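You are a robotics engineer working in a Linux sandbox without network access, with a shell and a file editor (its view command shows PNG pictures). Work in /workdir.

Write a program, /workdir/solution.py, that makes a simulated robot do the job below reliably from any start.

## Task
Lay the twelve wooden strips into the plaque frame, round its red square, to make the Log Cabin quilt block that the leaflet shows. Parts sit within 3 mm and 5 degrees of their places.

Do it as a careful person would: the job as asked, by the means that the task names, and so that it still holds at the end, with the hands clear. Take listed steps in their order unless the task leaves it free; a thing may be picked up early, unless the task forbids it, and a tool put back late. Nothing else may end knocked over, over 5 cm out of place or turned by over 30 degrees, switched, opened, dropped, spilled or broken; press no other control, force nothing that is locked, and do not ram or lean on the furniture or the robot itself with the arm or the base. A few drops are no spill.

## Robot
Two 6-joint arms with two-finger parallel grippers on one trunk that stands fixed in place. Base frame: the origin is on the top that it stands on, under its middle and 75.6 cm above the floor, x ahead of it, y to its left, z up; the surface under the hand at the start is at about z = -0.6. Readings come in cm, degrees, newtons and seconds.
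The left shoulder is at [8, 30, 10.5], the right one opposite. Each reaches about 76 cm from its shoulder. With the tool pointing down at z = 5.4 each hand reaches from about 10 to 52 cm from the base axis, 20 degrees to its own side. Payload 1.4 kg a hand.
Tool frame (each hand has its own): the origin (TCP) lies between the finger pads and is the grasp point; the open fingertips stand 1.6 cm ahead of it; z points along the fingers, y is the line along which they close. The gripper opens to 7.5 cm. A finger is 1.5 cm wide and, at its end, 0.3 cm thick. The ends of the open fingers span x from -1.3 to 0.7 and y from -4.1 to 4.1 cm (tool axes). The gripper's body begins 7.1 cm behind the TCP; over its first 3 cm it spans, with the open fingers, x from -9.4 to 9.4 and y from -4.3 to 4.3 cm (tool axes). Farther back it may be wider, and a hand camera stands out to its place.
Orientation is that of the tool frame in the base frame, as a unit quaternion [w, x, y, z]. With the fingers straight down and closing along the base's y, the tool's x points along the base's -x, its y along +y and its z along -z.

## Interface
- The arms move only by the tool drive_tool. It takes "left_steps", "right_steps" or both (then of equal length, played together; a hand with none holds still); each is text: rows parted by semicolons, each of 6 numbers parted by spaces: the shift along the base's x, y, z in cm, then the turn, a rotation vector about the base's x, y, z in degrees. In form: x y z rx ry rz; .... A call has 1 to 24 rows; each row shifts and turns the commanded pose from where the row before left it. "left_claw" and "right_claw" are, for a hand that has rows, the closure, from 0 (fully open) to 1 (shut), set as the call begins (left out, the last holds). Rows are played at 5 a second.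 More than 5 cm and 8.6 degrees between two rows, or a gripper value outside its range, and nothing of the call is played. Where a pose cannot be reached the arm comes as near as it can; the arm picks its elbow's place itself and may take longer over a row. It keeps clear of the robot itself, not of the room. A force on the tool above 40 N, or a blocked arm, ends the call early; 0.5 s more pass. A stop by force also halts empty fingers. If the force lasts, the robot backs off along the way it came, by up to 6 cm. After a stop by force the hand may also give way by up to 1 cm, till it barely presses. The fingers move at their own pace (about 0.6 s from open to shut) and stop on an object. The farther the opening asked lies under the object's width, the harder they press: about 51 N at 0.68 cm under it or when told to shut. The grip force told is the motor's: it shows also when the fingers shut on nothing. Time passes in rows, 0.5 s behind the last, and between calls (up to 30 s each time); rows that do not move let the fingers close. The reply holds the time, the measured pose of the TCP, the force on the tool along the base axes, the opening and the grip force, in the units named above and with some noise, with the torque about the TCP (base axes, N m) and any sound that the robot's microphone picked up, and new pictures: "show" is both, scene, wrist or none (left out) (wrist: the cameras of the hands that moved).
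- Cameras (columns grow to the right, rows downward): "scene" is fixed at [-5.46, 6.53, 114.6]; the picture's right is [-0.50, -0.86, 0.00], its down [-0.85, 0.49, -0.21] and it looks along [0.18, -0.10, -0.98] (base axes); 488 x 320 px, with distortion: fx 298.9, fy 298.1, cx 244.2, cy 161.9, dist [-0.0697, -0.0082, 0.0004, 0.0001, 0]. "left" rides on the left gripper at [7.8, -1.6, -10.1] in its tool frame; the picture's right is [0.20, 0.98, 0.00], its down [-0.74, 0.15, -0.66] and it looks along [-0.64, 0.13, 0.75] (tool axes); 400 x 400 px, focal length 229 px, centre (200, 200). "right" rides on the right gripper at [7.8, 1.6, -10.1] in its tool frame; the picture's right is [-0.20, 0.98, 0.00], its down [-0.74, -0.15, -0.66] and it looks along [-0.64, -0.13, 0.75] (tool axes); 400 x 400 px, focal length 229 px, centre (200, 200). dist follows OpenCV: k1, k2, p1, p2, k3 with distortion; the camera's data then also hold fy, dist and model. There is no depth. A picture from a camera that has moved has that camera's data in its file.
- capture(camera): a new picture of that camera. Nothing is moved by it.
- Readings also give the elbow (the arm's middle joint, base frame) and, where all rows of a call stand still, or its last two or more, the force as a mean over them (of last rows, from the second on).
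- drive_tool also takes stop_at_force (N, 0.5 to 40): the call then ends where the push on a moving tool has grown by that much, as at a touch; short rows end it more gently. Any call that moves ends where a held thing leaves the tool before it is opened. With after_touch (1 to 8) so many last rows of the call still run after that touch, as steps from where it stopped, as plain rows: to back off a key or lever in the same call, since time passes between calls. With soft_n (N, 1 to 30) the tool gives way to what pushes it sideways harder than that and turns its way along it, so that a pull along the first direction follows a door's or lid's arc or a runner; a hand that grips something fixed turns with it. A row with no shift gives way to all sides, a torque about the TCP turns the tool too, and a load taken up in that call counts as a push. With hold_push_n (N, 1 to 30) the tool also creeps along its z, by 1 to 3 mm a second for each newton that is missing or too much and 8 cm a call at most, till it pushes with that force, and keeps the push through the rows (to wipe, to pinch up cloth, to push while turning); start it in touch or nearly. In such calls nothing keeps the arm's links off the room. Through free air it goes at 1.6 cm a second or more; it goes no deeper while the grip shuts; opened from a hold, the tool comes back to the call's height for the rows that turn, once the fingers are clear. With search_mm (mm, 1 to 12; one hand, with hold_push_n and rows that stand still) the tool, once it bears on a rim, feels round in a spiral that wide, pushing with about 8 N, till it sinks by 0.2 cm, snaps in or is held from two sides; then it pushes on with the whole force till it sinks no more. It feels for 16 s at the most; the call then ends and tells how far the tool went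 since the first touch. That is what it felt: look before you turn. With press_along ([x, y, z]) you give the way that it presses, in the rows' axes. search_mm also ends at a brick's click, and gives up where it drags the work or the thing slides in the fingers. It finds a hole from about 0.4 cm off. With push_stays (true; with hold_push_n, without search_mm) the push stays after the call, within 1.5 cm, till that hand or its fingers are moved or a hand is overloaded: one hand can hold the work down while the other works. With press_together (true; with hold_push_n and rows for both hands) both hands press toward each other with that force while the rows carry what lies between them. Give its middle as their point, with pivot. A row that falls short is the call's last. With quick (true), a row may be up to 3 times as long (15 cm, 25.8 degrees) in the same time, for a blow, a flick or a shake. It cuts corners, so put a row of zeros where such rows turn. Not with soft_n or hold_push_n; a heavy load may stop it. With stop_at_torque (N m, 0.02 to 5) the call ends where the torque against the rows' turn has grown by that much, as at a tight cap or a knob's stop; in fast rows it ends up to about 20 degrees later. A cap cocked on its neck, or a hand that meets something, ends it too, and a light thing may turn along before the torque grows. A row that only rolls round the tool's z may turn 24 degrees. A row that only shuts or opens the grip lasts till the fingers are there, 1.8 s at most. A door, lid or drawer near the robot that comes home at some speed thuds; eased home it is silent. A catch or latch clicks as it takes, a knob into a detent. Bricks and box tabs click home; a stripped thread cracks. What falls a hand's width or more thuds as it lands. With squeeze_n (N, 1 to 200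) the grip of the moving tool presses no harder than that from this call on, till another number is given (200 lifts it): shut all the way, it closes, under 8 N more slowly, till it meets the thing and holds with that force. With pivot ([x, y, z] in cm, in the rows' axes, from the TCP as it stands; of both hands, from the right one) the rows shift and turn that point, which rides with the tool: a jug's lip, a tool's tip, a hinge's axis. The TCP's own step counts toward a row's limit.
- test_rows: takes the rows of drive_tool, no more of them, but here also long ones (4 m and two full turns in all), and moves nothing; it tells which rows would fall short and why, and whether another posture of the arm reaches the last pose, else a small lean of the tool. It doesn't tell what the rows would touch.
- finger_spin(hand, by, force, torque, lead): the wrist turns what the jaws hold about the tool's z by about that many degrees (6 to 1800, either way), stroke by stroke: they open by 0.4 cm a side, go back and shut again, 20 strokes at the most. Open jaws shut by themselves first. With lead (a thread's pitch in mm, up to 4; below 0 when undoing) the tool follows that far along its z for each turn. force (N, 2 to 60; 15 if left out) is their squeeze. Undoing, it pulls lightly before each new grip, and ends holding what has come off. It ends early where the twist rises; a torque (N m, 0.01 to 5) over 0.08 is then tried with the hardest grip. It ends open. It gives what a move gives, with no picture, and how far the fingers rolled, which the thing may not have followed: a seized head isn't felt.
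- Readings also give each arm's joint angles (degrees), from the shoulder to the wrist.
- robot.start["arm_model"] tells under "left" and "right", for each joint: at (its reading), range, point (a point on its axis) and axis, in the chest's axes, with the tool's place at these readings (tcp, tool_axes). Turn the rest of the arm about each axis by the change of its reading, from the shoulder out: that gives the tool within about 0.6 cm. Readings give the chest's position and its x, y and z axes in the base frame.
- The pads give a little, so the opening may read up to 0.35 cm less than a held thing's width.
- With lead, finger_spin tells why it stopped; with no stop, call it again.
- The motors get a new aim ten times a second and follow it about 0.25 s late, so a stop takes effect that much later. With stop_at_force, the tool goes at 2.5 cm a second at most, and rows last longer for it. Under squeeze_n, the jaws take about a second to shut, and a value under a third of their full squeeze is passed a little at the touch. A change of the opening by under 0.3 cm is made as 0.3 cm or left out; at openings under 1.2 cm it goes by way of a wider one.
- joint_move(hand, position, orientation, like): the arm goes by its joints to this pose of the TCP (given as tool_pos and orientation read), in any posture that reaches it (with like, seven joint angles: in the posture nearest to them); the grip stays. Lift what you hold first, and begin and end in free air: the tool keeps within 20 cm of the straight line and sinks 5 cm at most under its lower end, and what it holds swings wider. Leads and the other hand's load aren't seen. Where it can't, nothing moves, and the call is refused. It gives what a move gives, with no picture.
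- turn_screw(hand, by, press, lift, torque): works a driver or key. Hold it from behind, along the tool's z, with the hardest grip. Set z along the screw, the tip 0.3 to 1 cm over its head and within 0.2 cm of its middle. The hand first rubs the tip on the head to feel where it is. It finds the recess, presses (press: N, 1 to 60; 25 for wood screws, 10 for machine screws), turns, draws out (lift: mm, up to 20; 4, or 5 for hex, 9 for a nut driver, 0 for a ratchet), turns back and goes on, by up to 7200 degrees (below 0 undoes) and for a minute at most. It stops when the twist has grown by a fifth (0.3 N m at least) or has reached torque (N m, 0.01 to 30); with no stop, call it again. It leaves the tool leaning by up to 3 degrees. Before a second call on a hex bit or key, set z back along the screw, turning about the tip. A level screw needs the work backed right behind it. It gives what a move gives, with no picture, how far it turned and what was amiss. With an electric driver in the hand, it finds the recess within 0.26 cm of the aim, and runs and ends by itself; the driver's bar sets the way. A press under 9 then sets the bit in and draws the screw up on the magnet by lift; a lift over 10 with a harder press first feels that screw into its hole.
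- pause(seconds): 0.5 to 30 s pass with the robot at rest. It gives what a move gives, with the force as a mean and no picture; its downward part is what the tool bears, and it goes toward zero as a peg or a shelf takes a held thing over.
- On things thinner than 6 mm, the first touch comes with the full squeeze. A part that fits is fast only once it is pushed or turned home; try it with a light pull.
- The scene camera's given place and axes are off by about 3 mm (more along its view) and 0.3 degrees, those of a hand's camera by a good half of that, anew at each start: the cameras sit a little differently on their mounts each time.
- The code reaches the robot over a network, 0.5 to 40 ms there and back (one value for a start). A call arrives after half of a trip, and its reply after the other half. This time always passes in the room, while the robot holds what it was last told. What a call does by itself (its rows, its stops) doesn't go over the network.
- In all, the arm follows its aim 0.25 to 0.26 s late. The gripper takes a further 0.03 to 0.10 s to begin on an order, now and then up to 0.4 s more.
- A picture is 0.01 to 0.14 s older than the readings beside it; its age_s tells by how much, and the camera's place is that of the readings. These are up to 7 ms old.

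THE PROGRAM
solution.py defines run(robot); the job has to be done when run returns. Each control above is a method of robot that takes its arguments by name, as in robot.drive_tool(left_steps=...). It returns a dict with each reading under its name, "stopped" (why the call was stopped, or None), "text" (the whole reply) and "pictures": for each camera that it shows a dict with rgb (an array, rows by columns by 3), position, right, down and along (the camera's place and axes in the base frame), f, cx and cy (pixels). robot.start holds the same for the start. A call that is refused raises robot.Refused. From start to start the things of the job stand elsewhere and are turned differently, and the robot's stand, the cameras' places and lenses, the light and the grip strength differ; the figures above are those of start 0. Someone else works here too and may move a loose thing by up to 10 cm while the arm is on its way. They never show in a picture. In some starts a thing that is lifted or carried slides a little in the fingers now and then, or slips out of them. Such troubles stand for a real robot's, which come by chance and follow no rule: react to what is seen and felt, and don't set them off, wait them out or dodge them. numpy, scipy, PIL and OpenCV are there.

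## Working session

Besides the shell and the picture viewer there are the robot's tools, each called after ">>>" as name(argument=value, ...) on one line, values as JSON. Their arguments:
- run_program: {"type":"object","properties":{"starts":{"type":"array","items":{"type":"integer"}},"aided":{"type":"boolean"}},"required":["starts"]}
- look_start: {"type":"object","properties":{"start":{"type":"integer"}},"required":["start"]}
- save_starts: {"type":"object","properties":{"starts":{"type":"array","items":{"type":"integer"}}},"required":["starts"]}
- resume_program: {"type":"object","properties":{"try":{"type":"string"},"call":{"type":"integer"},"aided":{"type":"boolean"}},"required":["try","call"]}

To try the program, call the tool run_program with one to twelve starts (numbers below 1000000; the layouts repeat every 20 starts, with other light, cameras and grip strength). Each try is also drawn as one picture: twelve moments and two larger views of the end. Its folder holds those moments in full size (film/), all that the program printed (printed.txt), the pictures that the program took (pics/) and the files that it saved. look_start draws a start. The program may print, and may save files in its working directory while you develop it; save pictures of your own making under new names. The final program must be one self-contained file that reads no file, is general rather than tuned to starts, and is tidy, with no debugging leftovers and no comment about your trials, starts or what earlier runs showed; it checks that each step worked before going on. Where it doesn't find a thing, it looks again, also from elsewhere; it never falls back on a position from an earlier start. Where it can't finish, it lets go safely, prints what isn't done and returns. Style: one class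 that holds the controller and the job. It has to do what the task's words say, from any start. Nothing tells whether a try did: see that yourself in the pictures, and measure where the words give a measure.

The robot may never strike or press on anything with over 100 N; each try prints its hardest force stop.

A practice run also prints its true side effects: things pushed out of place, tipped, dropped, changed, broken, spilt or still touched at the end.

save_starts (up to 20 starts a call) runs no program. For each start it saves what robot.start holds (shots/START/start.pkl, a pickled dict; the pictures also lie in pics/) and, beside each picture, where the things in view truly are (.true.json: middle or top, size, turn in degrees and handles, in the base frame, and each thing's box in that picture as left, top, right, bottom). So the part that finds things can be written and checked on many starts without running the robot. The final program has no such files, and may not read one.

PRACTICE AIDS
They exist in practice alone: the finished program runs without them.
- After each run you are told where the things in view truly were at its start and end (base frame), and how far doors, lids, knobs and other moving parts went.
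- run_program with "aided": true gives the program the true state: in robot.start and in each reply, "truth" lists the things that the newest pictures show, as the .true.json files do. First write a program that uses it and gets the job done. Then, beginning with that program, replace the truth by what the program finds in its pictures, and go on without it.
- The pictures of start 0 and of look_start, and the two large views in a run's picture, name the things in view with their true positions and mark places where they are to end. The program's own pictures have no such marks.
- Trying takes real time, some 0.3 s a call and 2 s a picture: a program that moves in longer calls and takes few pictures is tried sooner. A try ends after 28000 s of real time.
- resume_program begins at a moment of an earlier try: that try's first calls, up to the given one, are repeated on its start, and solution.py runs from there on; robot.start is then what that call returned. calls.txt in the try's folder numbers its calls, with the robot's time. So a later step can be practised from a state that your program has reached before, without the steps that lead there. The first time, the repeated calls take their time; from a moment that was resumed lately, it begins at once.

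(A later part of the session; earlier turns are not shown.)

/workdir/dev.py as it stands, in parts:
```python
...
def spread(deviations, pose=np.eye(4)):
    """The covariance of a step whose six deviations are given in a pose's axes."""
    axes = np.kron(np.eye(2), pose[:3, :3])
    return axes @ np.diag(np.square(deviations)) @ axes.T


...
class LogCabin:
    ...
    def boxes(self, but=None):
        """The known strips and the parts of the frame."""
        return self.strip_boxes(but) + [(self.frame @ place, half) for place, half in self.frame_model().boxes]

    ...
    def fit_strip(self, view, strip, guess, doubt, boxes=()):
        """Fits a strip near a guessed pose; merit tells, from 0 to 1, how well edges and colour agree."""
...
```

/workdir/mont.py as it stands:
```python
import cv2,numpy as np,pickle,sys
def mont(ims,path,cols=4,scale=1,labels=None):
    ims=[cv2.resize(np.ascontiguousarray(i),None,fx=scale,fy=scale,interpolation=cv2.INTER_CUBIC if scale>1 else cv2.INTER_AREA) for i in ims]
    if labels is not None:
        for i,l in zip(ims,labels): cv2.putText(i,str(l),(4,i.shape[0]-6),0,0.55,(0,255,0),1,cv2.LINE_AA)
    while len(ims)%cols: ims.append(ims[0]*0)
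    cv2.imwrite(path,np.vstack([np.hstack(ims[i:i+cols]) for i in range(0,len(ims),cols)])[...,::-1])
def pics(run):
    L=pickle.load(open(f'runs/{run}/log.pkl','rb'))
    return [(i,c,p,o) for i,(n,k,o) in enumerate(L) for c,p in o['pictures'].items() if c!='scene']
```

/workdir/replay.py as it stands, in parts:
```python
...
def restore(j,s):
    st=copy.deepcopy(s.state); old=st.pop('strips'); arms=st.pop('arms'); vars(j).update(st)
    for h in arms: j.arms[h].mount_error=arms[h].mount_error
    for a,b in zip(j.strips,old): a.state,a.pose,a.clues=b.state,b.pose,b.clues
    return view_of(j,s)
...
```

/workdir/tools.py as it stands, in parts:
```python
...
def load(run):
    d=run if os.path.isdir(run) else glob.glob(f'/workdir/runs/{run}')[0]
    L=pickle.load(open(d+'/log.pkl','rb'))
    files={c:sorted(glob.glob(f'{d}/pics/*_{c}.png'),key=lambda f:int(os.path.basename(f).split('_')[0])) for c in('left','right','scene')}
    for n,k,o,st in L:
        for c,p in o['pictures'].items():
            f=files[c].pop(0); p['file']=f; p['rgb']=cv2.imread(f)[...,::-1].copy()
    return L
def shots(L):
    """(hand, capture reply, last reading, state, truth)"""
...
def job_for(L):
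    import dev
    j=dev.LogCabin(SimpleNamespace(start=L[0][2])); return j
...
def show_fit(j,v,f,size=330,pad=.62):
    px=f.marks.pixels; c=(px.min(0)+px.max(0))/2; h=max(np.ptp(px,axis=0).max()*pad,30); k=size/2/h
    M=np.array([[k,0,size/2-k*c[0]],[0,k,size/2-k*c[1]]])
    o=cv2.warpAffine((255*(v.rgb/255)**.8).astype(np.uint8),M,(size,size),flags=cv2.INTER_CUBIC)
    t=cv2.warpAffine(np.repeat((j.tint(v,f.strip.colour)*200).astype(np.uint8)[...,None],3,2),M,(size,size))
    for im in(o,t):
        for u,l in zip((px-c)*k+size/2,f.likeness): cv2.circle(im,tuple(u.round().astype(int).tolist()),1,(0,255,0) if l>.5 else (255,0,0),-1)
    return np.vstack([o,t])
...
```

```bash
cd /workdir && cat src/40_strips.py src/50_carry.py
```

```text
    # ------------------------------------------------------ finding strips

    @staticmethod
    def make_strip(name, cells, middle, outward):
        """A strip's shape, its place in the frame (own y outward) and what is known of it.

        Its state is "lost", "loose" (pose in the base frame), the hand that has it
        (pose in the tool's frame) or "laid" (pose in the plaque's frame).
        """
        half = np.array([(cells - 1) * PITCH + WIDTH, WIDTH, THICK]) / 2
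        colour = name.split()[1]
        place = shift(*PITCH * np.array(middle), FLOOR + THICK / 2) @ turn("z", heading(outward) - 90)
        twins = [turn("z", twist) @ turn("x", roll) for twist in range(0, 360, 180 if cells > 1 else 90) for roll in (0, 180)]
        rim_ends = [end for end in (-1, 1) if end * place[:3, 3] @ place[:3, 0] + half[0] > FRAME_INNER - 1]
        return SimpleNamespace(name=name, colour=colour, cells=cells, half=half, place=place, twins=twins, rim_ends=rim_ends,
                               ring=np.dot(middle, outward), edges=box_edges(half), boxes=[(np.eye(4), half)],
                               spacing=3, most=20, contrast={"cream": 0.0, "yellow": 0.3}.get(colour, 0.6),
                               state="lost", pose=None, origin=None, clues=[])

    def pose_of(self, strip):
        if strip.state in HANDS:
            return self.tool(strip.state) @ strip.pose
        return self.frame @ strip.pose if strip.state == "laid" else strip.pose

    def lose(self, strip):
        """Notes that a strip is not where it was thought to be."""
        strip.pose, strip.state, strip.clues = self.pose_of(strip), "lost", []
        trace("LOST", strip.name, strip.pose[:3, 3], truth(strip.name))

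    def strip_boxes(self, but=None):
        return [(self.pose_of(strip), strip.half) for strip in self.strips if strip.state != "lost" and strip is not but]

    def boxes(self, but=None):
        """The known strips and the parts of the frame."""
        return self.strip_boxes(but) + [(self.frame @ place, half) for place, half in self.frame_model().boxes]

    def patches(self, view, colour):
        """Outlines in a view that may be strips of a colour."""
        coloured = self.tint(view, colour) > 0.5
        if colour != "cream":
            return self.blobs(view, coloured, 80)
        # Cream has the table's hue: it shows as a brighter patch with a sharp outline.
        found = [(np.percentile(view.sharp[outline[:, 1], outline[:, 0]], 30), outline)
                 for level in np.arange(np.log(262), np.log(60), -0.05)
                 for outline in self.blobs(view, coloured & (view.light > level), 80) if len(outline) < 500]
        kept = []
        for sharpness, outline in sorted(found, key=lambda patch: -patch[0]):
            if sharpness > 0.008 and all(norm(outline.mean(axis=0) - other.mean(axis=0)) > 10 for other in kept):
                kept.append(outline)
        return kept

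    def fit_strip(self, view, strip, guess, doubt, boxes=()):
        """Fits a strip near a guessed pose; merit tells, from 0 to 1, how well edges and colour agree."""
        fit = self.align(view, strip, guess, doubt, boxes)
        if fit is None:
            return SimpleNamespace(strip=strip, pose=guess, merit=0.0, share=0.0, count=0, ends=0)
        body = apply(fit.pose, list(product(np.linspace(-1, 1, 9) * (strip.half[0] - 0.4), (-0.6, 0, 0.6), [0])))
        body = body + (0, 0, 0.7)
        body = body[self.in_sight(view, body, boxes)]
        fill = sample(self.tint(view, strip.colour), self.project(view, body)).mean() if len(body) else 0.0
        # Each of the four sides that is in sight has to show by its upper or its lower edge.
        sides, flat = {}, np.arange(3) != abs(fit.pose[2, :3]).argmax()
        for edge in np.flatnonzero(np.bincount(fit.marks.edge) >= 3):
            side = tuple(np.sign(strip.edges[edge].sum(axis=0)) * flat)
            if np.count_nonzero(side) == 1:
                sides[side] = max(sides.get(side, 0), fit.likeness[fit.marks.edge == edge].mean())
        weakest = min(sides.values(), default=0.0)
        lowest = apply(fit.pose, CORNERS * strip.half)[:, 2].min() - self.belief[2]
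        fit.strip = strip
        fit.ends = sum(side[0] != 0 for side in sides)
        fit.merit = (fit.share * ramp(fill, 0.2, 0.8) * ramp(weakest, -0.6, 0.5)
                     * ramp(fit.count, -40, 35) * ramp(lowest, -3, -0.8))
        return fit

    def levelled(self, view, fit, boxes=()):
        """The fit of a strip as lying level, unless it shows clearly better as it leans."""
        axes = fit.pose[:3, :3]
        up = abs(axes[2]).argmax()
        spin = np.cross(axes[:, up] * np.sign(axes[2, up]), (0, 0, 1))
        level = stepped(fit.pose, np.r_[0, 0, 0, np.degrees(np.arcsin(norm(spin))) * spin / (norm(spin) + 1e-9)])
        flat = self.fit_strip(view, fit.strip, level, spread([0.25, 0.25, 0.25, 0.5, 0.5, 2]), boxes)
        return flat if flat.merit > fit.merit - 0.06 else fit

    def sightings(self, view, strips):
        """Fits of these strips, wherever they lie in a view."""
        found = []
        taken = [(self.pose_of(strip), strip.half) for strip in self.strips if strip.state not in ("lost", "loose")]
        for colour in sorted({strip.colour for strip in strips}):
            for outline, base in product(self.patches(view, colour), (BOARD / 2, FLOOR + 0.2, TOP)):
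                points = self.on_level(view, outline, self.belief[2] + base + THICK)
                middle, sides, angle = cv2.minAreaRect(points[:, :2].astype(np.float32))
                angle += 90 * (sides[1] > sides[0])
                centre = shift(*middle, self.belief[2] + base + THICK / 2)
                ray = centre[:3, 3] - view.camera[:3, 3]
                on_frame = abs(apply(inv(self.frame), centre[:3, 3])[:2]).max() < FRAME_OUTER + 1
                if not 1.0 < min(sides) < 7 or norm(ray[:2]) > -1.3 * ray[2] or (base > BOARD and not on_frame):
                    continue
                fits = []
                for strip in self.strips:
                    if strip.colour != colour or not -2.5 < max(sides) - 2 * strip.half[0] < 3.5:
                        continue
                    for twist, roll in product({1: (0, 45, 90, 135), 2: (-15, 15)}.get(strip.cells, (0,)), (0, 90)):
                        level = centre @ turn("z", angle + twist)
                        doubt = spread([0.5, 0.5, 0.2, 12, 2 + 12 / strip.cells, 4 + 10 / strip.cells], level)
                        doubt[:3, :3] += np.outer(ray, ray) * (0.6 / ray[2]) ** 2
                        fits.append(self.fit_strip(view, strip, level @ turn("x", roll), doubt, taken))
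                        fits[-1].merit *= 0.9 if roll else 1
                if fits:
                    best = max(fits, key=lambda fit: fit.merit)
                    best.merit *= 1 if best.ends == 2 else 0.5
                    found.append(best)
        return found

    def note(self, view, strips):
        """Collects sightings as clues; a strip is found where good ones from two places agree."""
        eye = view.camera[:3, 3]
        for fit in self.sightings(view, strips):
            if fit.merit > 0.3 and min(norm(fit.pose[:2, 3] - arm.base) for arm in self.arms.values()) < 56:
                fit.strip.clues.append(SimpleNamespace(pose=fit.pose, spot=fit.pose[:2, 3], merit=fit.merit, eye=eye))
        for strip in strips:
            for clue in strip.clues:
                support = [other.merit for other in strip.clues
                           if norm(other.eye - clue.eye) > 3 and norm(other.spot - clue.spot) < 1.6]
                clue.weight = 0.52 * clue.merit + 0.48 * max(support, default=0)
            strip.clues.sort(key=lambda clue: -clue.weight)
            if strip.clues and strip.clues[0].weight > 0.72:
                strip.state, strip.pose = "loose", strip.clues[0].pose

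    def map_ground(self, view):
        """Counts for each cell how often it shows as bare table, as bare board or as neither."""
        cells = np.insert(GRID, 2, self.belief[2] + BOARD / 2, axis=2).reshape(-1, 3)
        seen = self.in_sight(view, cells, self.boxes()) & (norm(cells - view.camera[:3, 3], axis=1) < 36)
        pixels = self.project(view, cells)
        table, board = (sample(self.tint(view, colour) * (view.sharp < 0.025), pixels) for colour in ("table", "board"))
        votes = self.ground.reshape(-1, 3)
        votes[seen] = 0.7 * votes[seen] + np.c_[table, board, 0.7 * (1 - table - board)][seen]

    def sights(self):
        return [(hand, self.arms[hand].base + radius * turn("z", bearing)[:2, 0], roll)
                for hand, radius, roll, bearings in RINGS for bearing in bearings]

    def nearer_hand(self, point):
        return min(HANDS, key=lambda hand: norm(point - self.arms[hand].base))

    def scan(self, strips, hand, point, roll):
        self.travel(hand, self.outlook(hand, point, roll), gap=0)
        view = self.look(hand)
        self.note(view, strips)
        self.map_ground(view)

    def follow_up(self, strip, checked):
        """Looks from other sides at the likeliest place of a lost strip that isn't checked yet."""
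        spot = next((clue.spot for clue in strip.clues if all(norm(clue.spot - other) > 3 for other in checked)), None)
        if spot is not None:
            checked.append(spot)
            for roll in (55, 0, -55):
                if strip.state == "lost":
                    self.scan([strip], self.nearer_hand(spot), spot, roll)

    def search(self, strip):
        """Looks for a strip round where it was, then everywhere, twice."""
        sights, checked = self.sights(), []
        if strip.pose is not None:
            last = strip.pose[:2, 3]
            sights.sort(key=lambda sight: norm(sight[1] - last) > 20)
            sights[:0] = [(self.nearer_hand(last), last + step, 0) for step in ((2, 5), (2, -5), (-8, 0), (9, 0))]
        for twist, (hand, point, roll) in product((0, 30), sights):
            self.scan([strip], hand, point, roll + twist)
            self.follow_up(strip, checked)
            if strip.state == "loose":
                trace("found", strip.name, strip.pose[:3, 3], truth(strip.name))
                return True
        return False

    def track(self, view, strip):
        """Measures a loose strip afresh from close by."""
        boxes = self.boxes(but=strip)
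        fit = self.fit_strip(view, strip, strip.pose, spread([0.5, 0.5, 0.3, 8, 1 + 8 / strip.cells, 4], strip.pose), boxes)
        if fit.merit < 0.8:
            others = [other for other in self.sightings(view, [strip]) if other.strip is strip and other.merit > 0.7]
            fit = max([fit] + others, key=lambda other: other.merit)
        fit = self.levelled(view, fit, boxes)
        pose = min((fit.pose @ twin for twin in strip.twins), key=lambda twin: distance(twin, strip.pose))
        trace("track", strip.name, fit.share, fit.merit, fit.count, fit.ends, step_between(strip.pose, pose), fit.pose[:3, 3], np.degrees(np.arccos(abs(fit.pose[2, 2]))), truth(strip.name))
        if fit.merit < 0.5:
            self.lose(strip)
            return False
        strip.pose = pose
        return True

    def track_neighbours(self, view, strip):
        for other in self.strips:
            if other.state == "loose" and other is not strip and box_distance(strip.pose[:3, 3], other.pose, other.half) < 5:
                doubt = spread([0.5, 0.5, 0.3, 3, 2, 2], other.pose)
                fit = self.fit_strip(view, other, other.pose, doubt, self.boxes(but=other))
                if fit.merit > 0.6:
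                    other.pose = fit.pose

    def track_held(self, view, strip, sizes=(0.15, 1, 4)):
        """Measures how a strip sits between the fingers; it has slid only if that fits clearly better."""
        best = None
        for size in sizes:
            doubt = spread([0.25 * size, 0.02, 0.12 * size, 2 * size, 1.5 * size, 0.3 * size], view.tool)
            fit = self.fit_strip(view, strip, view.tool @ strip.pose, doubt)
            trace("held", strip.name, size, fit.merit, float(fit.share), fit.count, step_between(strip.pose, inv(view.tool) @ fit.pose), (inv(view.tool) @ fit.pose)[:3, 3], self.gap(view.hand))
            if best is None or fit.merit > best.merit + 0.15:
                best = fit
            if best.merit > 0.7:
                break
        if best.merit > 0.3:
            strip.pose = inv(view.tool) @ best.pose
        return best.merit > 0.3

    # ------------------------------------------- picking up and setting down

    def grips(self, strip, planned):
        """Ways to take a strip by its upper part; the best, or the one nearest a planned one, comes first."""
        margin = 3 if planned else 6
        pose = max((strip.pose @ twin for twin in strip.twins), key=lambda twin: max(twin[2, 1], twin[2, 2]))
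        half = strip.half
        if pose[2, 1] > pose[2, 2]:
            pose, half = pose @ turn("x", -90), half[[0, 2, 1]]
        boxes = [box for box in self.boxes(but=strip) if box_distance(pose[:3, 3], *box) < half[0] + 6]
        grips = []
        for quarter, pitch, lean, part in product(range(4), (0, 10, 20, 30, 40, -10, -20), (0, 12, -12), (0, 0.5, -0.5)):
            reach, width = half[quarter % 2] - WIDTH / 2, 2 * half[1 - quarter % 2]
            if width > 5 or (part and reach < 1):
                continue
            depth = BITE - 0.3 * abs(np.sin(np.radians(pitch)))
            tool = (pose @ turn("z", 90 * quarter) @ shift(part * reach - max(0, reach - 5.5), 0, half[2] - depth)
                    @ turn("x", lean) @ turn("y", -pitch) @ shift(z=TIP) @ DOWN)
            hands = [hand for hand in HANDS if all(self.reaches(hand, raised(tool, height), margin) for height in (0, 2))]
            if not hands:
                continue
            fingers = apply(tool, np.vstack(self.fingers(FINGER, width)))
            free = min([2.0] + [box_distance(fingers, *box).min() for box in boxes])
            far_side = apply(tool, CORNERS * (9.4, 4.3, 0) - (0, 0, 7.1)) @ (1, 0, -0.5)
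            cost = (abs(pitch) / 10 + abs(lean) / 3 + 3 * abs(part) + 3 * (width > WIDTH) + 10 * max(0, 0.9 - free)
                    + 1.5 * (pitch < 10 and far_side.max() > 40))
            for hand in hands:
                room = min(self.room(hand, raised(tool, height), width) for height in (0, 3))
                relay = hand == "left" or abs(pitch) > 20
                change = min(2 * distance(planned.tool, tool), 4) + 5 * (hand != planned.hand) if planned else 0
                opening = width + 2 * np.clip(min(free, room) - 0.4, 0.4, 1.0)
                grips.append(SimpleNamespace(
                    hand=hand, tool=tool, width=width, opening=opening, wide=np.clip(width + 2 * room - 3, opening, FULL_GAP),
                    cost=cost + 4 * max(0, 1.5 - room) + 2.5 * relay + change))
        return sorted(grips, key=lambda grip: grip.cost)

    def vantage(self, strip, grip):
        """A pose over a grip from which the whole strip shows between the open fingers."""
        back = max(0, apply(inv(grip.tool) @ strip.pose, CORNERS * strip.half)[:, 0].max() - 4)
        aside = 3 * np.sign(self.arms[grip.hand].mount[1, 3]) * (grip.wide == FULL_GAP)
        poses = [raised(grip.tool, 5) @ shift(back * x, aside * y) for x, y in ((1, 1), (1, 0), (0.5, 0), (0, 0))]
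        return next((pose for pose in poses if self.reaches(grip.hand, self.eased(grip.hand, pose), 2)
                     and self.room(grip.hand, pose, grip.wide) > 1.5), poses[-1])

    def best_grip(self, strip, planned):
        grip = next((grip for grip in self.grips(strip, planned)[:60] if self.allowed(grip.hand, grip.tool)), None)
        trace("grip", strip.name, grip and grip.hand, grip and np.r_[grip.cost, grip.opening, grip.wide], grip and self.inverse(grip.hand, grip.tool))
        return grip

    def pick(self, strip):
        """Takes a loose strip. It is measured twice on the way down, and approached anew if the grip has to change."""
        grip, stage = None, 0
        for _ in range(12):
            planned, grip = grip, self.best_grip(strip, grip)
            if grip is None:
                break
            if planned is None or grip.hand != planned.hand or distance(planned.tool, grip.tool) > (4.0, 1.3)[stage]:
                stage = 0
                self.travel(grip.hand, self.vantage(strip, grip), gap=grip.wide)
            elif stage == 0:
                stage = 1
                self.move(grip.hand, [raised(grip.tool, 2.2)], pace=0.7, gap=grip.wide)
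            else:
                self.close_on(strip, grip)
                return
            view = self.look(grip.hand)
            if not self.track(view, strip):
                return
            self.track_neighbours(view, strip)
            self.map_ground(view)
        for hand in HANDS:
            self.rest(hand)
            self.arms[hand].refused.clear()
        self.lose(strip)

    def close_on(self, strip, grip):
        """Grips and lifts a strip; one that slides down in the fingers is put back."""
        hand, strip.origin = grip.hand, strip.pose
        self.move(hand, [raised(grip.tool, 1.4)], pace=0.45, gap=grip.opening)
        if self.settle(hand, grip.tool, 0.15):
            self.set_gap(hand, 0)
            trace("closed", strip.name, self.gap(hand), step_between(grip.tool, self.tool(hand)), self.reading[hand + "_wrist_force"])
            if -0.45 < self.gap(hand) - grip.width < 0.5:
                held = inv(self.tool(hand)) @ strip.pose
                across = held[:3, abs(held[1, :3]).argmax()]
                squared = np.degrees(np.cross(across * np.sign(across[1]), (0, 1, 0)))
                strip.state, strip.pose, strip.clues = hand, stepped(held, np.r_[0, -held[1, 3], 0, squared]), []
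            else:
                self.set_gap(hand, grip.opening)
        if strip.state != hand:
            self.arms[hand].refused.append(grip.tool)
        self.move(hand, [raised(self.tool(hand), 3)], pace=1.0)
        if strip.state == hand and self.still_held(strip):
            depth = strip.pose[2, 3]
            self.track_held(self.look(hand), strip, (1, 4))
            if strip.pose[2, 3] > depth + 0.35:
                trace("put back", strip.name)
                self.put(strip, strip.origin)

    def still_held(self, strip):
        """Tells whether a strip is still between the fingers, and notes it as lost if not."""
        if self.gap(strip.state) < 1.0:
            self.lose(strip)
        return strip.state in HANDS

    def spots(self, strip):
        """Poses on bare, level ground with room round them for a strip; the best comes first."""
        cells = np.insert(GRID, 2, self.belief[2] + 1.4, axis=2)
        clear = np.min([box_distance(cells, *box) for box in self.boxes(but=strip)], axis=0) > 0.6
        clear &= self.ground.max(axis=2) > 0.3
        spots = []
        for kind, height in enumerate((0.0, BOARD)):
            bare = np.pad((clear & (self.ground.argmax(axis=2) == kind))[1:-1, 1:-1], 1)
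            room = cv2.distanceTransform(bare.astype(np.uint8), cv2.DIST_L2, 5)
            middles = GRID[room > 1.9]
            if not len(middles):
                continue
            far = norm(middles - self.arms["right"].base, axis=1)
            way = norm(middles - self.tool(strip.state)[:2, 3], axis=1) + norm(middles - self.frame[:2, 3], axis=1)
            for angle in range(0, 360, 15):
                line = np.outer(np.linspace(-1, 1, 7) * (strip.half[0] - WIDTH / 2), turn("z", angle)[:2, 0])
                least = sample(room, (middles[:, None] + line - GRID[0, 0])[..., ::-1]).min(axis=1)
                costs = 0.03 * way + 0.15 * np.maximum(0, far - 38) - np.minimum(least, 4.0)
                spots += [(cost, *middle, self.belief[2] + height, angle)
                          for cost, middle in zip(costs[least > 1.9], middles[least > 1.9])]
        return (shift(x, y, z) @ turn("z", angle) for _, x, y, z, angle in sorted(spots))

    def drop_off(self, strip):
        """Where to let go of a held strip so that it lies flat for the right hand, or else where it came from."""
        hand = strip.state
        held = min((strip.pose @ twin for twin in strip.twins), key=lambda twin: min(twin[2, 1], twin[2, 2]))
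        # A strip that was taken on its side is let go well past its tipping point.
        rolls = (40, 140) if held[2, 1] < held[2, 2] else (0,)
        for spot, roll in ((spot, roll) for spot in self.spots(strip) for roll in rolls):
            pose = spot @ turn("x", roll)
            tool = raised(pose, abs(pose[2, :3]) @ strip.half) @ inv(held)
            if not (self.reaches(hand, tool) and self.reaches(hand, raised(tool, 4)) and self.room(hand, tool) > 2):
                continue
            retakes = [spot @ turn("z", twist) @ shift(z=THICK - BITE) @ turn("y", -pitch) @ shift(z=TIP) @ DOWN
                       for twist, pitch in product((0, 180), (0, 10, 20))]
            if (any(self.reaches("right", raised(retake, 5), 10) and self.room("right", retake) > 3 for retake in retakes)
                    and self.allowed(hand, tool)):
                return tool @ strip.pose
        return min((strip.origin @ twin for twin in strip.twins),
                   key=lambda twin: abs(self.inverse(hand, twin @ inv(strip.pose))[3:]).sum())

    def set_down(self, strip):
        """Puts a held strip on a bare place, to be taken afresh by the right hand."""
        hand = strip.state
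        for _ in range(4):
            lying = self.drop_off(strip)
            goal = lying @ inv(strip.pose)
            trace("set down", strip.name, goal[:3, 3], self.inverse(hand, goal))
            arrived = self.travel(hand, raised(goal, 3.5))
            if not self.still_held(strip):
                return
            self.track_held(self.look(hand), strip)
            if arrived and self.reaches(hand, lying @ inv(strip.pose), 1):
                self.put(strip, lying)
                return
            self.arms[hand].refused.append(goal)

    def put(self, strip, lying):
        hand = strip.state
        self.move(hand, [lying @ inv(strip.pose)], pace=0.8)
        if self.still_held(strip):
            trace("let go", step_between(lying, self.pose_of(strip)), self.reading[hand + "_wrist_force"])
            strip.state, strip.pose = "loose", self.pose_of(strip)
            self.let_go(hand)

    def let_go(self, hand):
        """Eases the squeeze, so that the pads don't flick the strip, then opens and draws back."""
        self.set_gap(hand, 0, squeeze_n=3)
        self.set_gap(hand, self.gap(hand) + 1.1)
        self.move(hand, [self.tool(hand) @ shift(z=-2.5)], pace=0.8, squeeze_n=200)
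```

```bash
cd /workdir && cat src/60_lay.py src/90_job.py harness.py mk.py
```

```text
    # --------------------------------------------------------------- laying

    def seat(self, strip, along, out, lift, dip=0.0, cant=0.0):
        """The tool pose that holds a strip so far along, out from and over its place.

        With dip its far end is lower; with cant its outer side is.
        """
        heel = shift(0, -WIDTH / 2, -THICK / 2)
        return (self.frame @ strip.place @ shift(along, out, lift) @ turn("y", dip)
                @ heel @ turn("x", -cant) @ inv(heel) @ inv(strip.pose))

    def offset(self, strip):
        """The step from a strip's place to the strip, in the place's axes."""
        off = inv(self.frame @ strip.place) @ self.pose_of(strip)
        return step_between(np.eye(4), max((off @ twin for twin in strip.twins), key=np.trace))

    def bite(self, strip):
        """How far the fingertips reach below the top of a held strip."""
        tips = np.vstack(self.fingers(FINGER, self.gap(strip.state)))
        return THICK / 2 - apply(inv(strip.pose), tips)[:, 2].min()

    def watch(self, strip):
        """Measures the frame and the held strip in one picture."""
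        if not self.still_held(strip):
            return False
        view = self.look("right")
        return self.track_held(view, strip) and self.see_frame(view) is not None

    def hover(self, strip):
        """Brings a held strip over its place; tells whether it is held well enough to be laid."""
        for _ in range(4):
            held, choices = strip.pose, []
            for twin in strip.twins:
                strip.pose = held @ twin
                tool = self.seat(strip, 0, 0, 1)
                eased = self.eased("right", tool)
                if tool[2, 2] < -0.88 and self.reaches("right", eased, 2) and distance(tool, eased) < 0.9:
                    strain = abs(self.joints_for("right", tool)[5]) + 200 * distance(tool, eased)
                    choices.append((strain + 60 * max(0, 1.5 - self.room("right", tool)), strip.pose))
            strip.pose = min(choices, key=lambda choice: choice[0], default=(0, held))[1]
            if not choices:
                return False
            goal = self.seat(strip, 0, 1, 3)
            arrived = self.travel("right", goal)
            if not self.watch(strip):
                if strip.state == "lost" or not self.find_frame() or not self.still_held(strip):
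                    return False
            elif arrived and distance(goal, self.seat(strip, 0, 1, 3)) < 1.3:
                trace("hover", strip.name, "bite", self.bite(strip), self.offset(strip))
                return self.bite(strip) < 1.05
        return False

    def lay(self, strip):
        """Slides a held strip sideways against the block and lets it down there.

        The fingers hold only its upper part, so they pass over its neighbours, and the
        slide closes the block's joints on that side.
        """
        if not self.hover(strip):
            return False
        # An end that meets the rim keeps off it. Where both do, one is dipped and slid up to the rim.
        boxed_in = len(strip.rim_ends) == 2
        along = -0.5 if boxed_in else -0.2 * sum(strip.rim_ends)
        tight = (WIDTH - PITCH) * strip.ring
        lift = max(self.bite(strip), RIM - FLOOR if strip.ring == 3 else 0) + 0.3
        if not self.settle("right", self.seat(strip, along, 0.8, lift), 0.12):
            return False
        for _ in range(4):
            if not self.move("right", [self.seat(strip, along, tight - 0.1, lift)], pace=0.25) or not self.watch(strip):
                return False
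            off = self.offset(strip)
            trace("slid", strip.name, off, self.reading["right_wrist_force"])
            if norm(off[:2] - (along, 0)) > 1.2 or abs(off[2] - lift) > 0.6:
                return False
            if off[1] + abs(np.radians(off[5])) * strip.half[0] < tight + 0.12 and abs(off[0] - along) < 0.15:
                break
        # Next to the rim, the strip is canted so that its outer edge is inside before it is let go.
        out, cant = (off[1], 7) if strip.ring == 3 else (off[1] + 0.15, 0)
        lift = self.bite(strip) + 0.05
        if boxed_in:
            self.settle("right", self.seat(strip, along, out, lift, dip=2.5), 0.15)
            self.move("right", [self.seat(strip, 0.35, out, lift, dip=2.5)], pace=0.2)
            along = self.offset(strip)[0] + 0.05
        self.move("right", [self.seat(strip, along, out, lift, cant=cant)], pace=0.2)
        for _ in range(2):
            excess = self.tool("right")[2, 3] - self.seat(strip, along, out, lift, cant=cant)[2, 3]
            if excess > 0.1:
                self.move("right", [raised(self.tool("right"), -excess)], pace=0.2)
        if not self.still_held(strip):
            return False
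        trace("release", strip.name, 1, 1, self.gap("right"), self.offset(strip), self.reading["right_wrist_force"], lift)
        strip.state, strip.pose = "laid", strip.place
        self.let_go("right")
        return True

    def track_laid(self, view, strip):
        """Measures a laid strip by its top face; tells whether it shows, lying level or not."""
        boxes, off = self.boxes(but=strip), self.offset(strip)
        face = SimpleNamespace(**{**vars(strip), "edges": strip.edges[(strip.edges[..., 2] > 0).all(axis=1)], "contrast": 0.0})
        level = self.frame @ strip.place @ shift(*off[:2]) @ turn("z", off[5])
        fit = self.fit_strip(view, face, level, spread([0.3, 0.3, 0.03, 0.2, 0.15, 1 + 6 / strip.cells], level), boxes)
        trace("laid", strip.name, fit.merit, fit.share, fit.count, fit.ends, step_between(np.eye(4), inv(self.frame @ strip.place) @ fit.pose), "free []", truth(strip.name))
        if fit.merit < 0.65:
            doubt = spread([0.5, 0.5, 0.3, 10, 14 / strip.cells, 2 + 8 / strip.cells], level)
            free = self.fit_strip(view, strip, level @ shift(0, 0.2, 0.3), doubt, boxes)
            trace("  free", free.merit, step_between(np.eye(4), inv(self.frame @ strip.place) @ free.pose))
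            fit = free if free.merit > fit.merit + 0.15 else fit
        if fit.merit > 0.25:
            strip.pose = inv(self.frame) @ fit.pose
        return fit.merit > 0.25

    def viewpoints(self, strip):
        """Poses that look obliquely across a strip's place, so that a part that rides high seems shifted."""
        for twist, side in product((0, 25, -25, 50, -50, 75, -75), (90, -90)):
            pose = self.frame @ strip.place @ turn("z", side + twist) @ shift(0, 0, THICK / 2 + 5.5) @ DOWN
            if self.reaches("right", pose) and self.room("right", pose) > 1.5 and self.allowed("right", pose):
                yield pose

    def inspect(self, strip):
        """Looks at a laid strip, from up to three sides; tells whether it is there."""
        for pose in islice(self.viewpoints(strip), 3):
            self.travel("right", pose, gap=0)
            view = self.look("right")
            if self.see_frame(view) is None:
                self.find_frame()
            elif self.track_laid(view, strip):
                return True
        self.lose(strip)
        return False

    def remedies(self, strip):
        """The pushes, as point and way in its place's axes, that a laid strip needs; the likeliest comes first."""
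        off = self.offset(strip)
        swing, slant = np.radians(off[[5, 4]]) * strip.half[0]
        high = apply(strip.pose, CORNERS * strip.half)[:, 2].max() > TOP + 0.35
        ends = np.array([-1, 1])
        astray = abs(off[1] + 0.07 + ends * swing)
        along = np.clip(swing / 0.3, -1, 1) * (strip.half[0] - 1) * 0.6
        pushes = []
        if high or astray.max() > 0.29:
            pushes.append(((along, WIDTH / 2 + (WIDTH - PITCH) * strip.ring - 0.1), (0, -1)))
            end = ends[(astray - ends * slant).argmax()]
            if end in strip.rim_ends:
                pushes.insert(int(astray.min() > 0.29), ((end * (strip.half[0] - 0.2), 0), (-end, 0)))
        if abs(off[0]) > 0.3 and (len(pushes) < 2 or np.sign(off[0]) != end):
            end = np.sign(off[0])
            pushes.insert(int(astray.max() > abs(off[0])), ((end * strip.half[0], off[1]), (-end, 0)))
        return [(np.array([*point, 0]), np.array([*way, 0])) for point, way in pushes]

    def nudge(self, strip, point, way):
        """Pushes a laid strip with the back of the shut fingers till they are at a point."""
        place = self.frame @ strip.place
        corners = apply(inv(strip.place) @ strip.pose, CORNERS * strip.half)
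        run_up = max(0.3, ((point - corners) @ way).max()) + 0.6
        tips = point - 0.35 * way + (0, 0, RIM + 0.3 - FLOOR - THICK / 2)
        poses = [place @ shift(*tips) @ turn("z", heading(way) + twist) @ turn("y", -pitch) @ shift(z=TIP) @ DOWN
                 for pitch in (0, 15) for twist in (90, -90)]
        goal = next((pose for pose in poses if self.reaches("right", pose, 3) and self.room("right", pose, 0) > 0.5), None)
        trace("NUDGE", strip.name, point, way, run_up, goal is not None)
        if goal is None:
            return
        start = shift(*-run_up * place[:3, :3] @ way) @ goal
        if self.travel("right", raised(start, 2.5), gap=0) and self.settle("right", start, 0.15):
            for _ in range(2):
                self.move("right", [goal], pace=0.25)
        self.move("right", [start, raised(start, 2.5)], pace=1.0)

    def tidy(self, strip):
        """Checks a laid strip and pushes it home if need be; one that lies far off becomes loose again."""
        for attempt in range(5):
            if not self.inspect(strip):
                return
            pushes, off = self.remedies(strip), self.offset(strip)
            if norm(off[:2]) > (2 if attempt < 4 else 0.7) or off[2] > 1.2 or abs(off[3:]).max() > (30 if attempt < 4 else 10):
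                strip.state, strip.pose = "loose", self.pose_of(strip)
            if strip.state == "loose" or not pushes or attempt == 4:
                return
            self.nudge(strip, *pushes[attempt % len(pushes)])

    # -------------------------------------------------------------- the job

    def install(self, strip):
        """Takes the next step with a strip, whatever state it is in, till it sits in its place."""
        for _ in range(30):
            trace("STEP", strip.name, strip.state)
            if strip.state == "lost":
                if not self.search(strip):
                    return False
            elif strip.state == "loose":
                self.pick(strip)
            elif strip.state == "laid":
                self.tidy(strip)
                if strip.state == "laid":
                    return True
            elif self.still_held(strip) and not (strip.state == "right" and self.lay(strip)):
                if strip.state in HANDS and self.still_held(strip):
                    self.set_down(strip)
        return False

    def survey(self):
        for sight in self.sights():
            self.scan(self.strips, *sight)
        for strip in self.strips:
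            self.follow_up(strip, [])
            trace("survey", strip.name, strip.state, strip.clues and strip.clues[0].weight, strip.clues and strip.clues[0].pose[:3, 3], truth(strip.name))

    def assemble(self):
        """Lays the strips in the leaflet's order; returns those that are not in their places."""
        if not self.calibrate():
            print("The frame was not found.")
            return self.strips
        self.survey()
        for done, strip in enumerate(self.strips):
            if not self.install(strip):
                return self.strips[done:]
        # A last look at the whole block.
        return [strip for strip in self.strips if not self.inspect(strip) or self.remedies(strip)]

    def clear_hands(self):
        for hand in HANDS:
            if self.held(hand):
                self.set_down(self.held(hand))
            self.rest(hand)

    def work(self):
        try:
            undone = self.assemble()
        except self.robot.Refused as refusal:
            print("The robot refused a move:", refusal)
            undone = [strip for strip in self.strips if strip.state != "laid"]
        self.clear_hands()
        if undone:
            print("Not done:", ", ".join(strip.name for strip in undone))
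        else:
            print("All twelve strips are in their places.")


def run(robot):
    LogCabin(robot).work()


import pickle as _pk, time as _tm, copy as _cp
class _Proxy:
    def __init__(s, r):
        s._r=r; s.start=r.start; s.Refused=r.Refused; s.log=[]; s.job=None; s.npic=0; s.ncall=0; s.truth={}; s._add('start',{},r.start)
    def _add(s,n,k,o):
        o=dict(o); o['pictures']={c:{a:b for a,b in p.items() if a!='rgb'} for c,p in o.get('pictures',{}).items()}
        if n!='start': s.npic+=len(o['pictures']); s.ncall+=1
        for t in o.get('truth',[]): s.truth[t['name']]=t
        st=None
        if s.job is not None and n=='capture':
            st=_cp.deepcopy({a:b for a,b in vars(s.job).items() if a not in('robot','reading','views','ground','mosaic')})
        s.log.append((n,k,o,st))
    def __getattr__(s,n):
        f=getattr(s._r,n)
        def g(**k):
            o=f(**k); s._add(n,k,o)
            if n=='drive_tool':
                odd={a:b for a,b in o.items() if not(a.startswith(('left_','right_','chest','time','text','pictures','truth')) or 'allow' in a or b is None)}
                if odd: trace('  !!',odd)
            return o
        return g
_TR=[]; _P=[None]
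def trace(*a):
    p=_P[0]
    f=lambda x: np.array2string(x,precision=2,suppress_small=True,max_line_width=300) if isinstance(x,np.ndarray) else ('%.2f'%x if isinstance(x,(float,np.floating)) else str(x))
    line=' '.join(f(x) for x in a)
    if p is None: print(line); return
    _TR.append(f'[c{p.ncall} p{p.npic-1}] '+line)
def truth(name):
    t=_P[0] and (_P[0].truth.get(name) or _P[0].truth.get(name+' strip'))
    return f"<{t['centre']} y{t['yaw']} t{t['tilt']}>" if t else ''
def run(robot):
    p=_P[0]=_Proxy(robot); t0=_tm.time(); c0=_tm.process_time()
    try:
        p.job=LogCabin(p); p.job.work()
    finally:
        trace('real',_tm.time()-t0,'cpu',_tm.process_time()-c0)
        _pk.dump(p.log,open('log.pkl','wb')); open('trace.txt','w').write('\n'.join(_TR)+'\n')
import glob,sys,re
s=''.join(open(f).read() for f in sorted(glob.glob('/workdir/src/*.py')))
open('/workdir/dev.py','w').write(s+open('/workdir/harness.py').read())
if len(sys.argv)>1: s+=open('/workdir/harness.py').read()
else: s=''.join(l for l in s.splitlines(True) if not re.match(r'\s*trace\(',l))
open('/workdir/solution.py','w').write(s)
```

```bash
cd /workdir && grep -n -E "LOST|found|!!|STEP long yellow|STEP short orange|put back|refused" runs/011_start11/trace.txt | cut -c1-260; cat T
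```

```text
109:[c200 p67] refused right [  5.4  -45.32   2.17] right hand would fall short: row 3, 4 (row 3: the arm would meet the robot's body; short by 0.6 cm and 0.0 degrees; no clear posture reaches the last pose from here; it does with the tool turned by [7.0, 13.0
164:[c260 p80] STEP long yellow loose
175:[c275 p83] STEP long yellow left
179:[c282 p84] STEP long yellow loose
184:[c290 p86] LOST long yellow [18.2  -5.65  0.47] <[18.4, -5.8, 0.1] y-91.0 t0>
185:[c290 p86] STEP long yellow lost
186:[c296 p89] found long yellow [18.23 -5.67  0.48] <[18.4, -5.8, 0.1] y-91.0 t0>
187:[c296 p89] STEP long yellow loose
197:[c308 p92] STEP long yellow right
210:[c320 p95] STEP long yellow laid
293:[c407 p116] STEP short orange loose
303:[c420 p118]   !! {'stopped': 'stopped in row 4 (right hand): the held thing left the tool; the commanded pose is now the measured one', 'stopped in row 4 (right hand)': 'the held thing left the tool; the commanded pose is now the measured one'}
304:[c420 p118] LOST short orange [30.28  7.06  4.56] <[30.4, 6.8, 0.9] y-5.0 t0>
305:[c420 p118] STEP short orange lost
306:[c426 p120] found short orange [30.18  7.17  0.66] <[30.4, 6.8, 0.9] y-5.0 t0>
307:[c426 p120] STEP short orange loose
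318:[c442 p123] STEP short orange right
331:[c454 p126] STEP short orange laid
#!/bin/bash
# T run pattern skip n width
grep -v "settle\|frame right\|frame left" runs/$1/trace.txt | sed -n "/STEP $2/,\$p" | tail -n +${3:-1} | head -${4:-12} | sed 's/  */ /g' | cut -c1-${5:-190}
```

```bash
cd /workdir && sed -n 175,197p runs/011_start11/trace.txt | sed 's/  */ /g' | cut -c1-230; ls runs/011_start11/pics | sed -n 170,180p
```

```text
[c275 p83] STEP long yellow left
[c276 p83] set down long yellow [18. -5.87 1.84] [ 72.13 27.16 94.41 49.19 86.83 -17.65]
[c278 p84] held long yellow 0.15 0.85 0.87 72 [-0. 0. 0. 0.08 -0.01 0.01] [0.16 0. 1.75] 2.28
[c279 p84] let go [ 0.05 0.08 0.27 -0.33 -0.26 -0.18] [-1.2, -0.1, -0.7]
[c282 p84] STEP long yellow loose
[c285 p84] grip long yellow right [0. 4.4 7.5] [ 67.29 12.91 114.25 53.06 90.37 -22.53]
[c287 p85] track long yellow 0.69 0.66 96 2 [ 0.14 0.27 0.1 0.54 0.46 -0.22] [18.2 -5.65 0.47] 0.29 <[18.4, -5.8, 0.1] y-91.0 t0>
[c288 p85] grip long yellow right [0.67 4.4 7.5 ] [ 66.83 13.12 113.63 53.14 89.73 -22.77]
[c290 p86] track long yellow 0.60 0.49 85 2 [ 0.06 -0.05 0.03 -0.22 -0.21 -0.08] [18.26 -5.7 0.49] 0.01 <[18.4, -5.8, 0.1] y-91.0 t0>
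[c290 p86] LOST long yellow [18.2 -5.65 0.47] <[18.4, -5.8, 0.1] y-91.0 t0>
[c290 p86] STEP long yellow lost
[c296 p89] found long yellow [18.23 -5.67 0.48] <[18.4, -5.8, 0.1] y-91.0 t0>
[c296 p89] STEP long yellow loose
[c297 p89] grip long yellow right [0. 4.4 7.5] [ 65.4 13.59 112.97 53.9 87.44 -24.21]
[c299 p90] track long yellow 0.70 0.64 96 2 [-0.08 0.03 -0. -0.49 -2.16 -0.29] [18.15 -5.64 0.48] 0.39 <[18.4, -5.8, 0.1] y-91.0 t0>
[c300 p90] grip long yellow right [0.81 4.4 7.5 ] [ 66.81 13.2 113.51 53.28 89.61 -22.49]
[c302 p91] track long yellow 0.62 0.52 84 2 [ 0.07 -0.08 0.01 -0.13 -0.38 0.24] [18.22 -5.72 0.49] 0.04 <[18.4, -5.8, 0.1] y-91.0 t0>
[c303 p91] grip long yellow right [0.24 4.4 7.5 ] [ 66.9 13.07 113.67 53.23 90. -22.64]
[c305 p91] settle [-0.11 -0.02 -1.46 -0.09 0.02 -0.05] -> [ 0.05 -0.07 0.07 -0.24 0.01 0.11]
[c306 p91] closed long yellow 2.28 [-0.01 -0.03 -0.13 0.08 -0.34 0.05] [0.3, 1.0, 0.3]
[c308 p92] held long yellow 1 0.62 0.71 64 [-0.12 0.01 0.1 0.21 -0.89 0.01] [-0.15 0.01 1.82] 2.28
[c308 p92] held long yellow 4 0.64 0.72 63 [-0.13 0. 0.12 0.21 -1.08 -0.02] [-0.16 0. 1.84] 2.28
[c308 p92] STEP long yellow right
302_left.png
305_left.json
305_left.png
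313_left.json
313_left.png
316_left.json
316_left.png
326_right.json
326_right.png
329_right.json
329_right.png
```

```bash
cd /workdir && cat tools.py; ls runs/011_start11/pics | wc -l;  ls runs/011_start11/pics | grep png | sed -n 80,95p
```

```text
import pickle,glob,cv2,numpy as np,os,importlib,sys
from mont import mont
from types import SimpleNamespace
np.set_printoptions(precision=2,suppress=True,linewidth=200)
def load(run):
    d=run if os.path.isdir(run) else glob.glob(f'/workdir/runs/{run}')[0]
    L=pickle.load(open(d+'/log.pkl','rb'))
    files={c:sorted(glob.glob(f'{d}/pics/*_{c}.png'),key=lambda f:int(os.path.basename(f).split('_')[0])) for c in('left','right','scene')}
    for n,k,o,st in L:
        for c,p in o['pictures'].items():
            f=files[c].pop(0); p['file']=f; p['rgb']=cv2.imread(f)[...,::-1].copy()
    return L
def shots(L):
    """(hand, capture reply, last reading, state, truth)"""
    out=[]; last=L[0][2]; T={}
    for n,k,o,st in L:
        for t in o.get('truth',[]): T.setdefault(t['name'],t)
    for n,k,o,st in L:
        if 'left_tool_pos' in o: last=o
        T=dict(T); T.update({t['name']:t for t in o.get('truth',[])})
        if n=='capture': out.append(SimpleNamespace(hand=k['camera'],reply=o,reading=last,state=st,truth=T,pic=o['pictures'][k['camera']],rgb=o['pictures'][k['camera']]['rgb']))
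    return out
def job_for(L):
    import dev
    j=dev.LogCabin(SimpleNamespace(start=L[0][2])); return j
def view_of(j,s,restore=False):
    import copy
    if restore: vars(j).update(copy.deepcopy(s.state))
    j.reading=s.reading; j.robot=SimpleNamespace(capture=lambda camera:s.reply); return j.look(s.hand)
def draw(j,v,fits,scale=2,mask=True):
    im=cv2.resize(v.rgb.clip(0,255).astype(np.uint8),None,fx=scale,fy=scale,interpolation=cv2.INTER_CUBIC)
    if mask:
        cs=cv2.findContours(cv2.resize(1-v.hidden,None,fx=scale,fy=scale,interpolation=0),cv2.RETR_LIST,cv2.CHAIN_APPROX_NONE)[0]; cv2.drawContours(im,cs,-1,(0,255,255),1)
    for f in fits:
        if f is None: continue
        for u,l in zip(f.marks.pixels,f.likeness): cv2.circle(im,tuple(((u+.5)*scale-.5).round().astype(int).tolist()),1,(0,255,0) if l>.5 else (255,0,0),-1)
    return im
SURVEY=[0,22,5,26,8,29,10,14,15,36,17,39]
def crop_fit(j,v,poses,half,size=400,pad=.75):
    import dev
    E=[j.project(v,dev.apply(P,dev.box_edges(half))) for P in poses]; px=E[0].reshape(-1,2)
    c=(px.min(0)+px.max(0))/2; h=max(np.ptp(px,axis=0).max()*pad,30); k=size/2/h
    o=cv2.warpAffine((255*(v.rgb/255)**.7).astype(np.uint8),np.array([[k,0,size/2-k*c[0]],[0,k,size/2-k*c[1]]]),(size,size),flags=cv2.INTER_CUBIC)
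    for e,col in zip(E,[(255,0,0),(255,255,0),(255,0,255)]):
        for a,b in (e-c)*k+size/2:
            for t in np.linspace(0,1,int(np.linalg.norm(a-b)/12)+2): cv2.circle(o,tuple((a+t*(b-a)).round().astype(int).tolist()),1,col,-1)
    return o
def after(run,ids,name,size=400):
    """crops of pictures with the strip's pose as estimated right after them"""
    import dev,copy
    L=load(run); S=shots(L); j=job_for(L); out=[]
    for i in ids:
        v=view_of(j,S[i],True); s=[x for x in j.strips if x.name==name][0]
        if s.state=='loose': j.track(v,s)
        elif s.state in dev.HANDS: j.track_held(v,s)
        elif s.state=='laid': j.see_frame(v); s.pose=np.linalg.inv(j.frame)@j.track_laid(v,s).pose
        out.append(crop_fit(j,v,[j.pose_of(s)],s.half,size))
    return out
def show_fit(j,v,f,size=330,pad=.62):
    px=f.marks.pixels; c=(px.min(0)+px.max(0))/2; h=max(np.ptp(px,axis=0).max()*pad,30); k=size/2/h
    M=np.array([[k,0,size/2-k*c[0]],[0,k,size/2-k*c[1]]])
    o=cv2.warpAffine((255*(v.rgb/255)**.8).astype(np.uint8),M,(size,size),flags=cv2.INTER_CUBIC)
    t=cv2.warpAffine(np.repeat((j.tint(v,f.strip.colour)*200).astype(np.uint8)[...,None],3,2),M,(size,size))
    for im in(o,t):
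        for u,l in zip((px-c)*k+size/2,f.likeness): cv2.circle(im,tuple(u.round().astype(int).tolist()),1,(0,255,0) if l>.5 else (255,0,0),-1)
    return np.vstack([o,t])
def near(run,name,ids=None,n=4,size=330):
    """best-placed pictures of a strip by truth"""
    import dev; from replay import restore
    L=load(run); S=shots(L); j=job_for(L); R=[]
    for i in ids or range(10,len(S)):
        t=S[i].truth.get(name+' strip')
        if not t: continue
        v=restore(j,S[i]); c=np.array([t['centre']]); u=j.project(v,c)[0]
        if ids or j.in_sight(v,c)[0]: R.append((np.linalg.norm(c-v.camera[:3,3]),i,v,u))
    if not ids: R=sorted(R,key=lambda r:r[0])[:n]
    out=[]
    for d,i,v,u in R:
        im=v.rgb.astype(np.uint8).copy(); cv2.circle(im,tuple(u.astype(int).tolist()),3,(255,0,0),1); cv2.putText(im,f'{run[9:]}/{i}',(5,390),0,.6,(255,255,0),2); out.append(cv2.resize(im,(size,size),interpolation=cv2.INTER_AREA))
    return out
344
278_right.png
280_right.png
287_right.png
289_right.png
297_right.png
302_left.png
305_left.png
313_left.png
316_left.png
326_right.png
329_right.png
331_right.png
333_right.png
335_right.png
338_right.png
342_right.png
```

```bash
cd /workdir && export OMP_NUM_THREADS=1 OPENBLAS_NUM_THREADS=1 && cat replay.py | head -50 && cat > /tmp/a.py <<'E'
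import sys; sys.path.insert(0,'/workdir')
from tools import *
import dev
from replay import restore
L=load('011_start11'); S=shots(L); j=job_for(L); ims=[]
for i in (85,86,91):
    v=restore(j,S[i]); s=[x for x in j.strips if x.name=='long yellow'][0]
    f=j.fit_strip(v,s,s.pose,dev.spread([0.5, 0.5, 0.3, 8, 3, 4], s.pose),j.boxes(but=s))
    print(f.merit)
    ims.append(show_fit(j,v,f,400))
mont(ims,'/tmp/m.png',3)
E
python3 /tmp/a.py
```

```text
from tools import *; import dev,re,copy,sys
from dev import *
from multiprocessing import Pool
def restore(j,s):
    st=copy.deepcopy(s.state); old=st.pop('strips'); arms=st.pop('arms'); vars(j).update(st)
    for h in arms: j.arms[h].mount_error=arms[h].mount_error
    for a,b in zip(j.strips,old): a.state,a.pose,a.clues=b.state,b.pose,b.clues
    return view_of(j,s)
def true_pose(t): return shift(*t['centre'])@turn('z',t['yaw'])
def one(d):
    cv2.setNumThreads(1); dev.trace=lambda *a:None
    L=load(d); S=shots(L); j=job_for(L); R=[]; seen=set(); fits=[]
    orig=j.fit_strip
    def spy(*a,**k): fits.append(orig(*a,**k)); return fits[-1]
    j.fit_strip=spy; cnt={}
    for l in open(d+'/trace.txt'):
        m=re.match(r'\[c\d+ p(\d+)\] (track|held|laid) (\w+ \w+)',l)
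        if not m or m.groups() in seen or m[2] not in sys.argv[2]: continue
        seen.add(m.groups()); i=int(m[1]); cnt[m[2],m[3]]=cnt.get((m[2],m[3]),0)+1
        if cnt[m[2],m[3]]>8: continue
        v=restore(j,S[i]); s=[x for x in j.strips if x.name==m[3]][0]; t=S[i].truth.get(s.name+' strip'); fits.clear(); r=dict(run=d[5:],i=i,kind=m[2],name=s.name,tt=t and t['tilt'])
        before=s.pose
        if m[2]=='track':
            r['ok']=j.track(v,s); r['tilt']=np.degrees(np.arccos(abs(s.pose[2,2]))); r['e']=step_between(before,s.pose)
        elif m[2]=='held':
            r['ok']=j.track_held(v,s,(1,)); r['e']=step_between(before,s.pose); r['pose']=s.pose; r['first']=l.split()[5]=='1'
        else:
            if j.see_frame(v) is None: print('no frame',d,i); continue
            r['ok']=j.track_laid(v,s); r['e']=j.offset(s)
            if t:
                T=S[i].truth['plaque frame']; F=shift(*T['centre'][:2],T['foot_top_z'][0])@turn('z',wrap(T['yaw'],90))
                r['true']=(inv(F@s.place)@true_pose(t))[:3,3]
        f=min(fits,key=lambda f:norm(f.pose[:3,3]-(v.tool@s.pose if s.state in HANDS else j.pose_of(s))[:3,3])) if s.state!='lost' else max(fits,key=lambda f:f.merit)
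        r.update(merit=f.merit,share=f.share,im=show_fit(j,v,f,270)[:270] if f.count else np.zeros((270,270,3),np.uint8)); R.append(r)
    return R
if __name__=='__main__':
    R=sum(Pool(2).map(one,sorted(glob.glob('runs/'+sys.argv[1]))),[]); pickle.dump(R,open('rep.pkl','wb'))
    for k in('track','held','laid'):
        r=[x for x in R if x['kind']==k]
        if not r: continue
        print(k,len(r),'fail',sum(not x['ok'] for x in r),'merit',np.percentile([x['merit'] for x in r],[0,2,5,10,25,50]),'|e| p50/90/100',*np.percentile([abs(x['e']) for x in r],[50,90,100],axis=0))
        if k=='track': print([(x['run'],x['i'],x['name'],x['tt'],round(x['tilt'])) for x in r if x['tt'] is not None and abs(x['tilt']-x['tt'])>5])
        if k=='held':
            D=[]
            for x in r:
                if x['first']: ref=x['pose']
                else: D.append(abs(min((step_between(ref,x['pose']@turn('z',a)@turn('x',b)) for a in(0,90,180,270) for b in(0,180)),key=norm)))
            print(' vs first',*np.percentile(D,[50,90,98],axis=0))
0.6593605766142202
0.48599832042457963
0.5157804358185739
```

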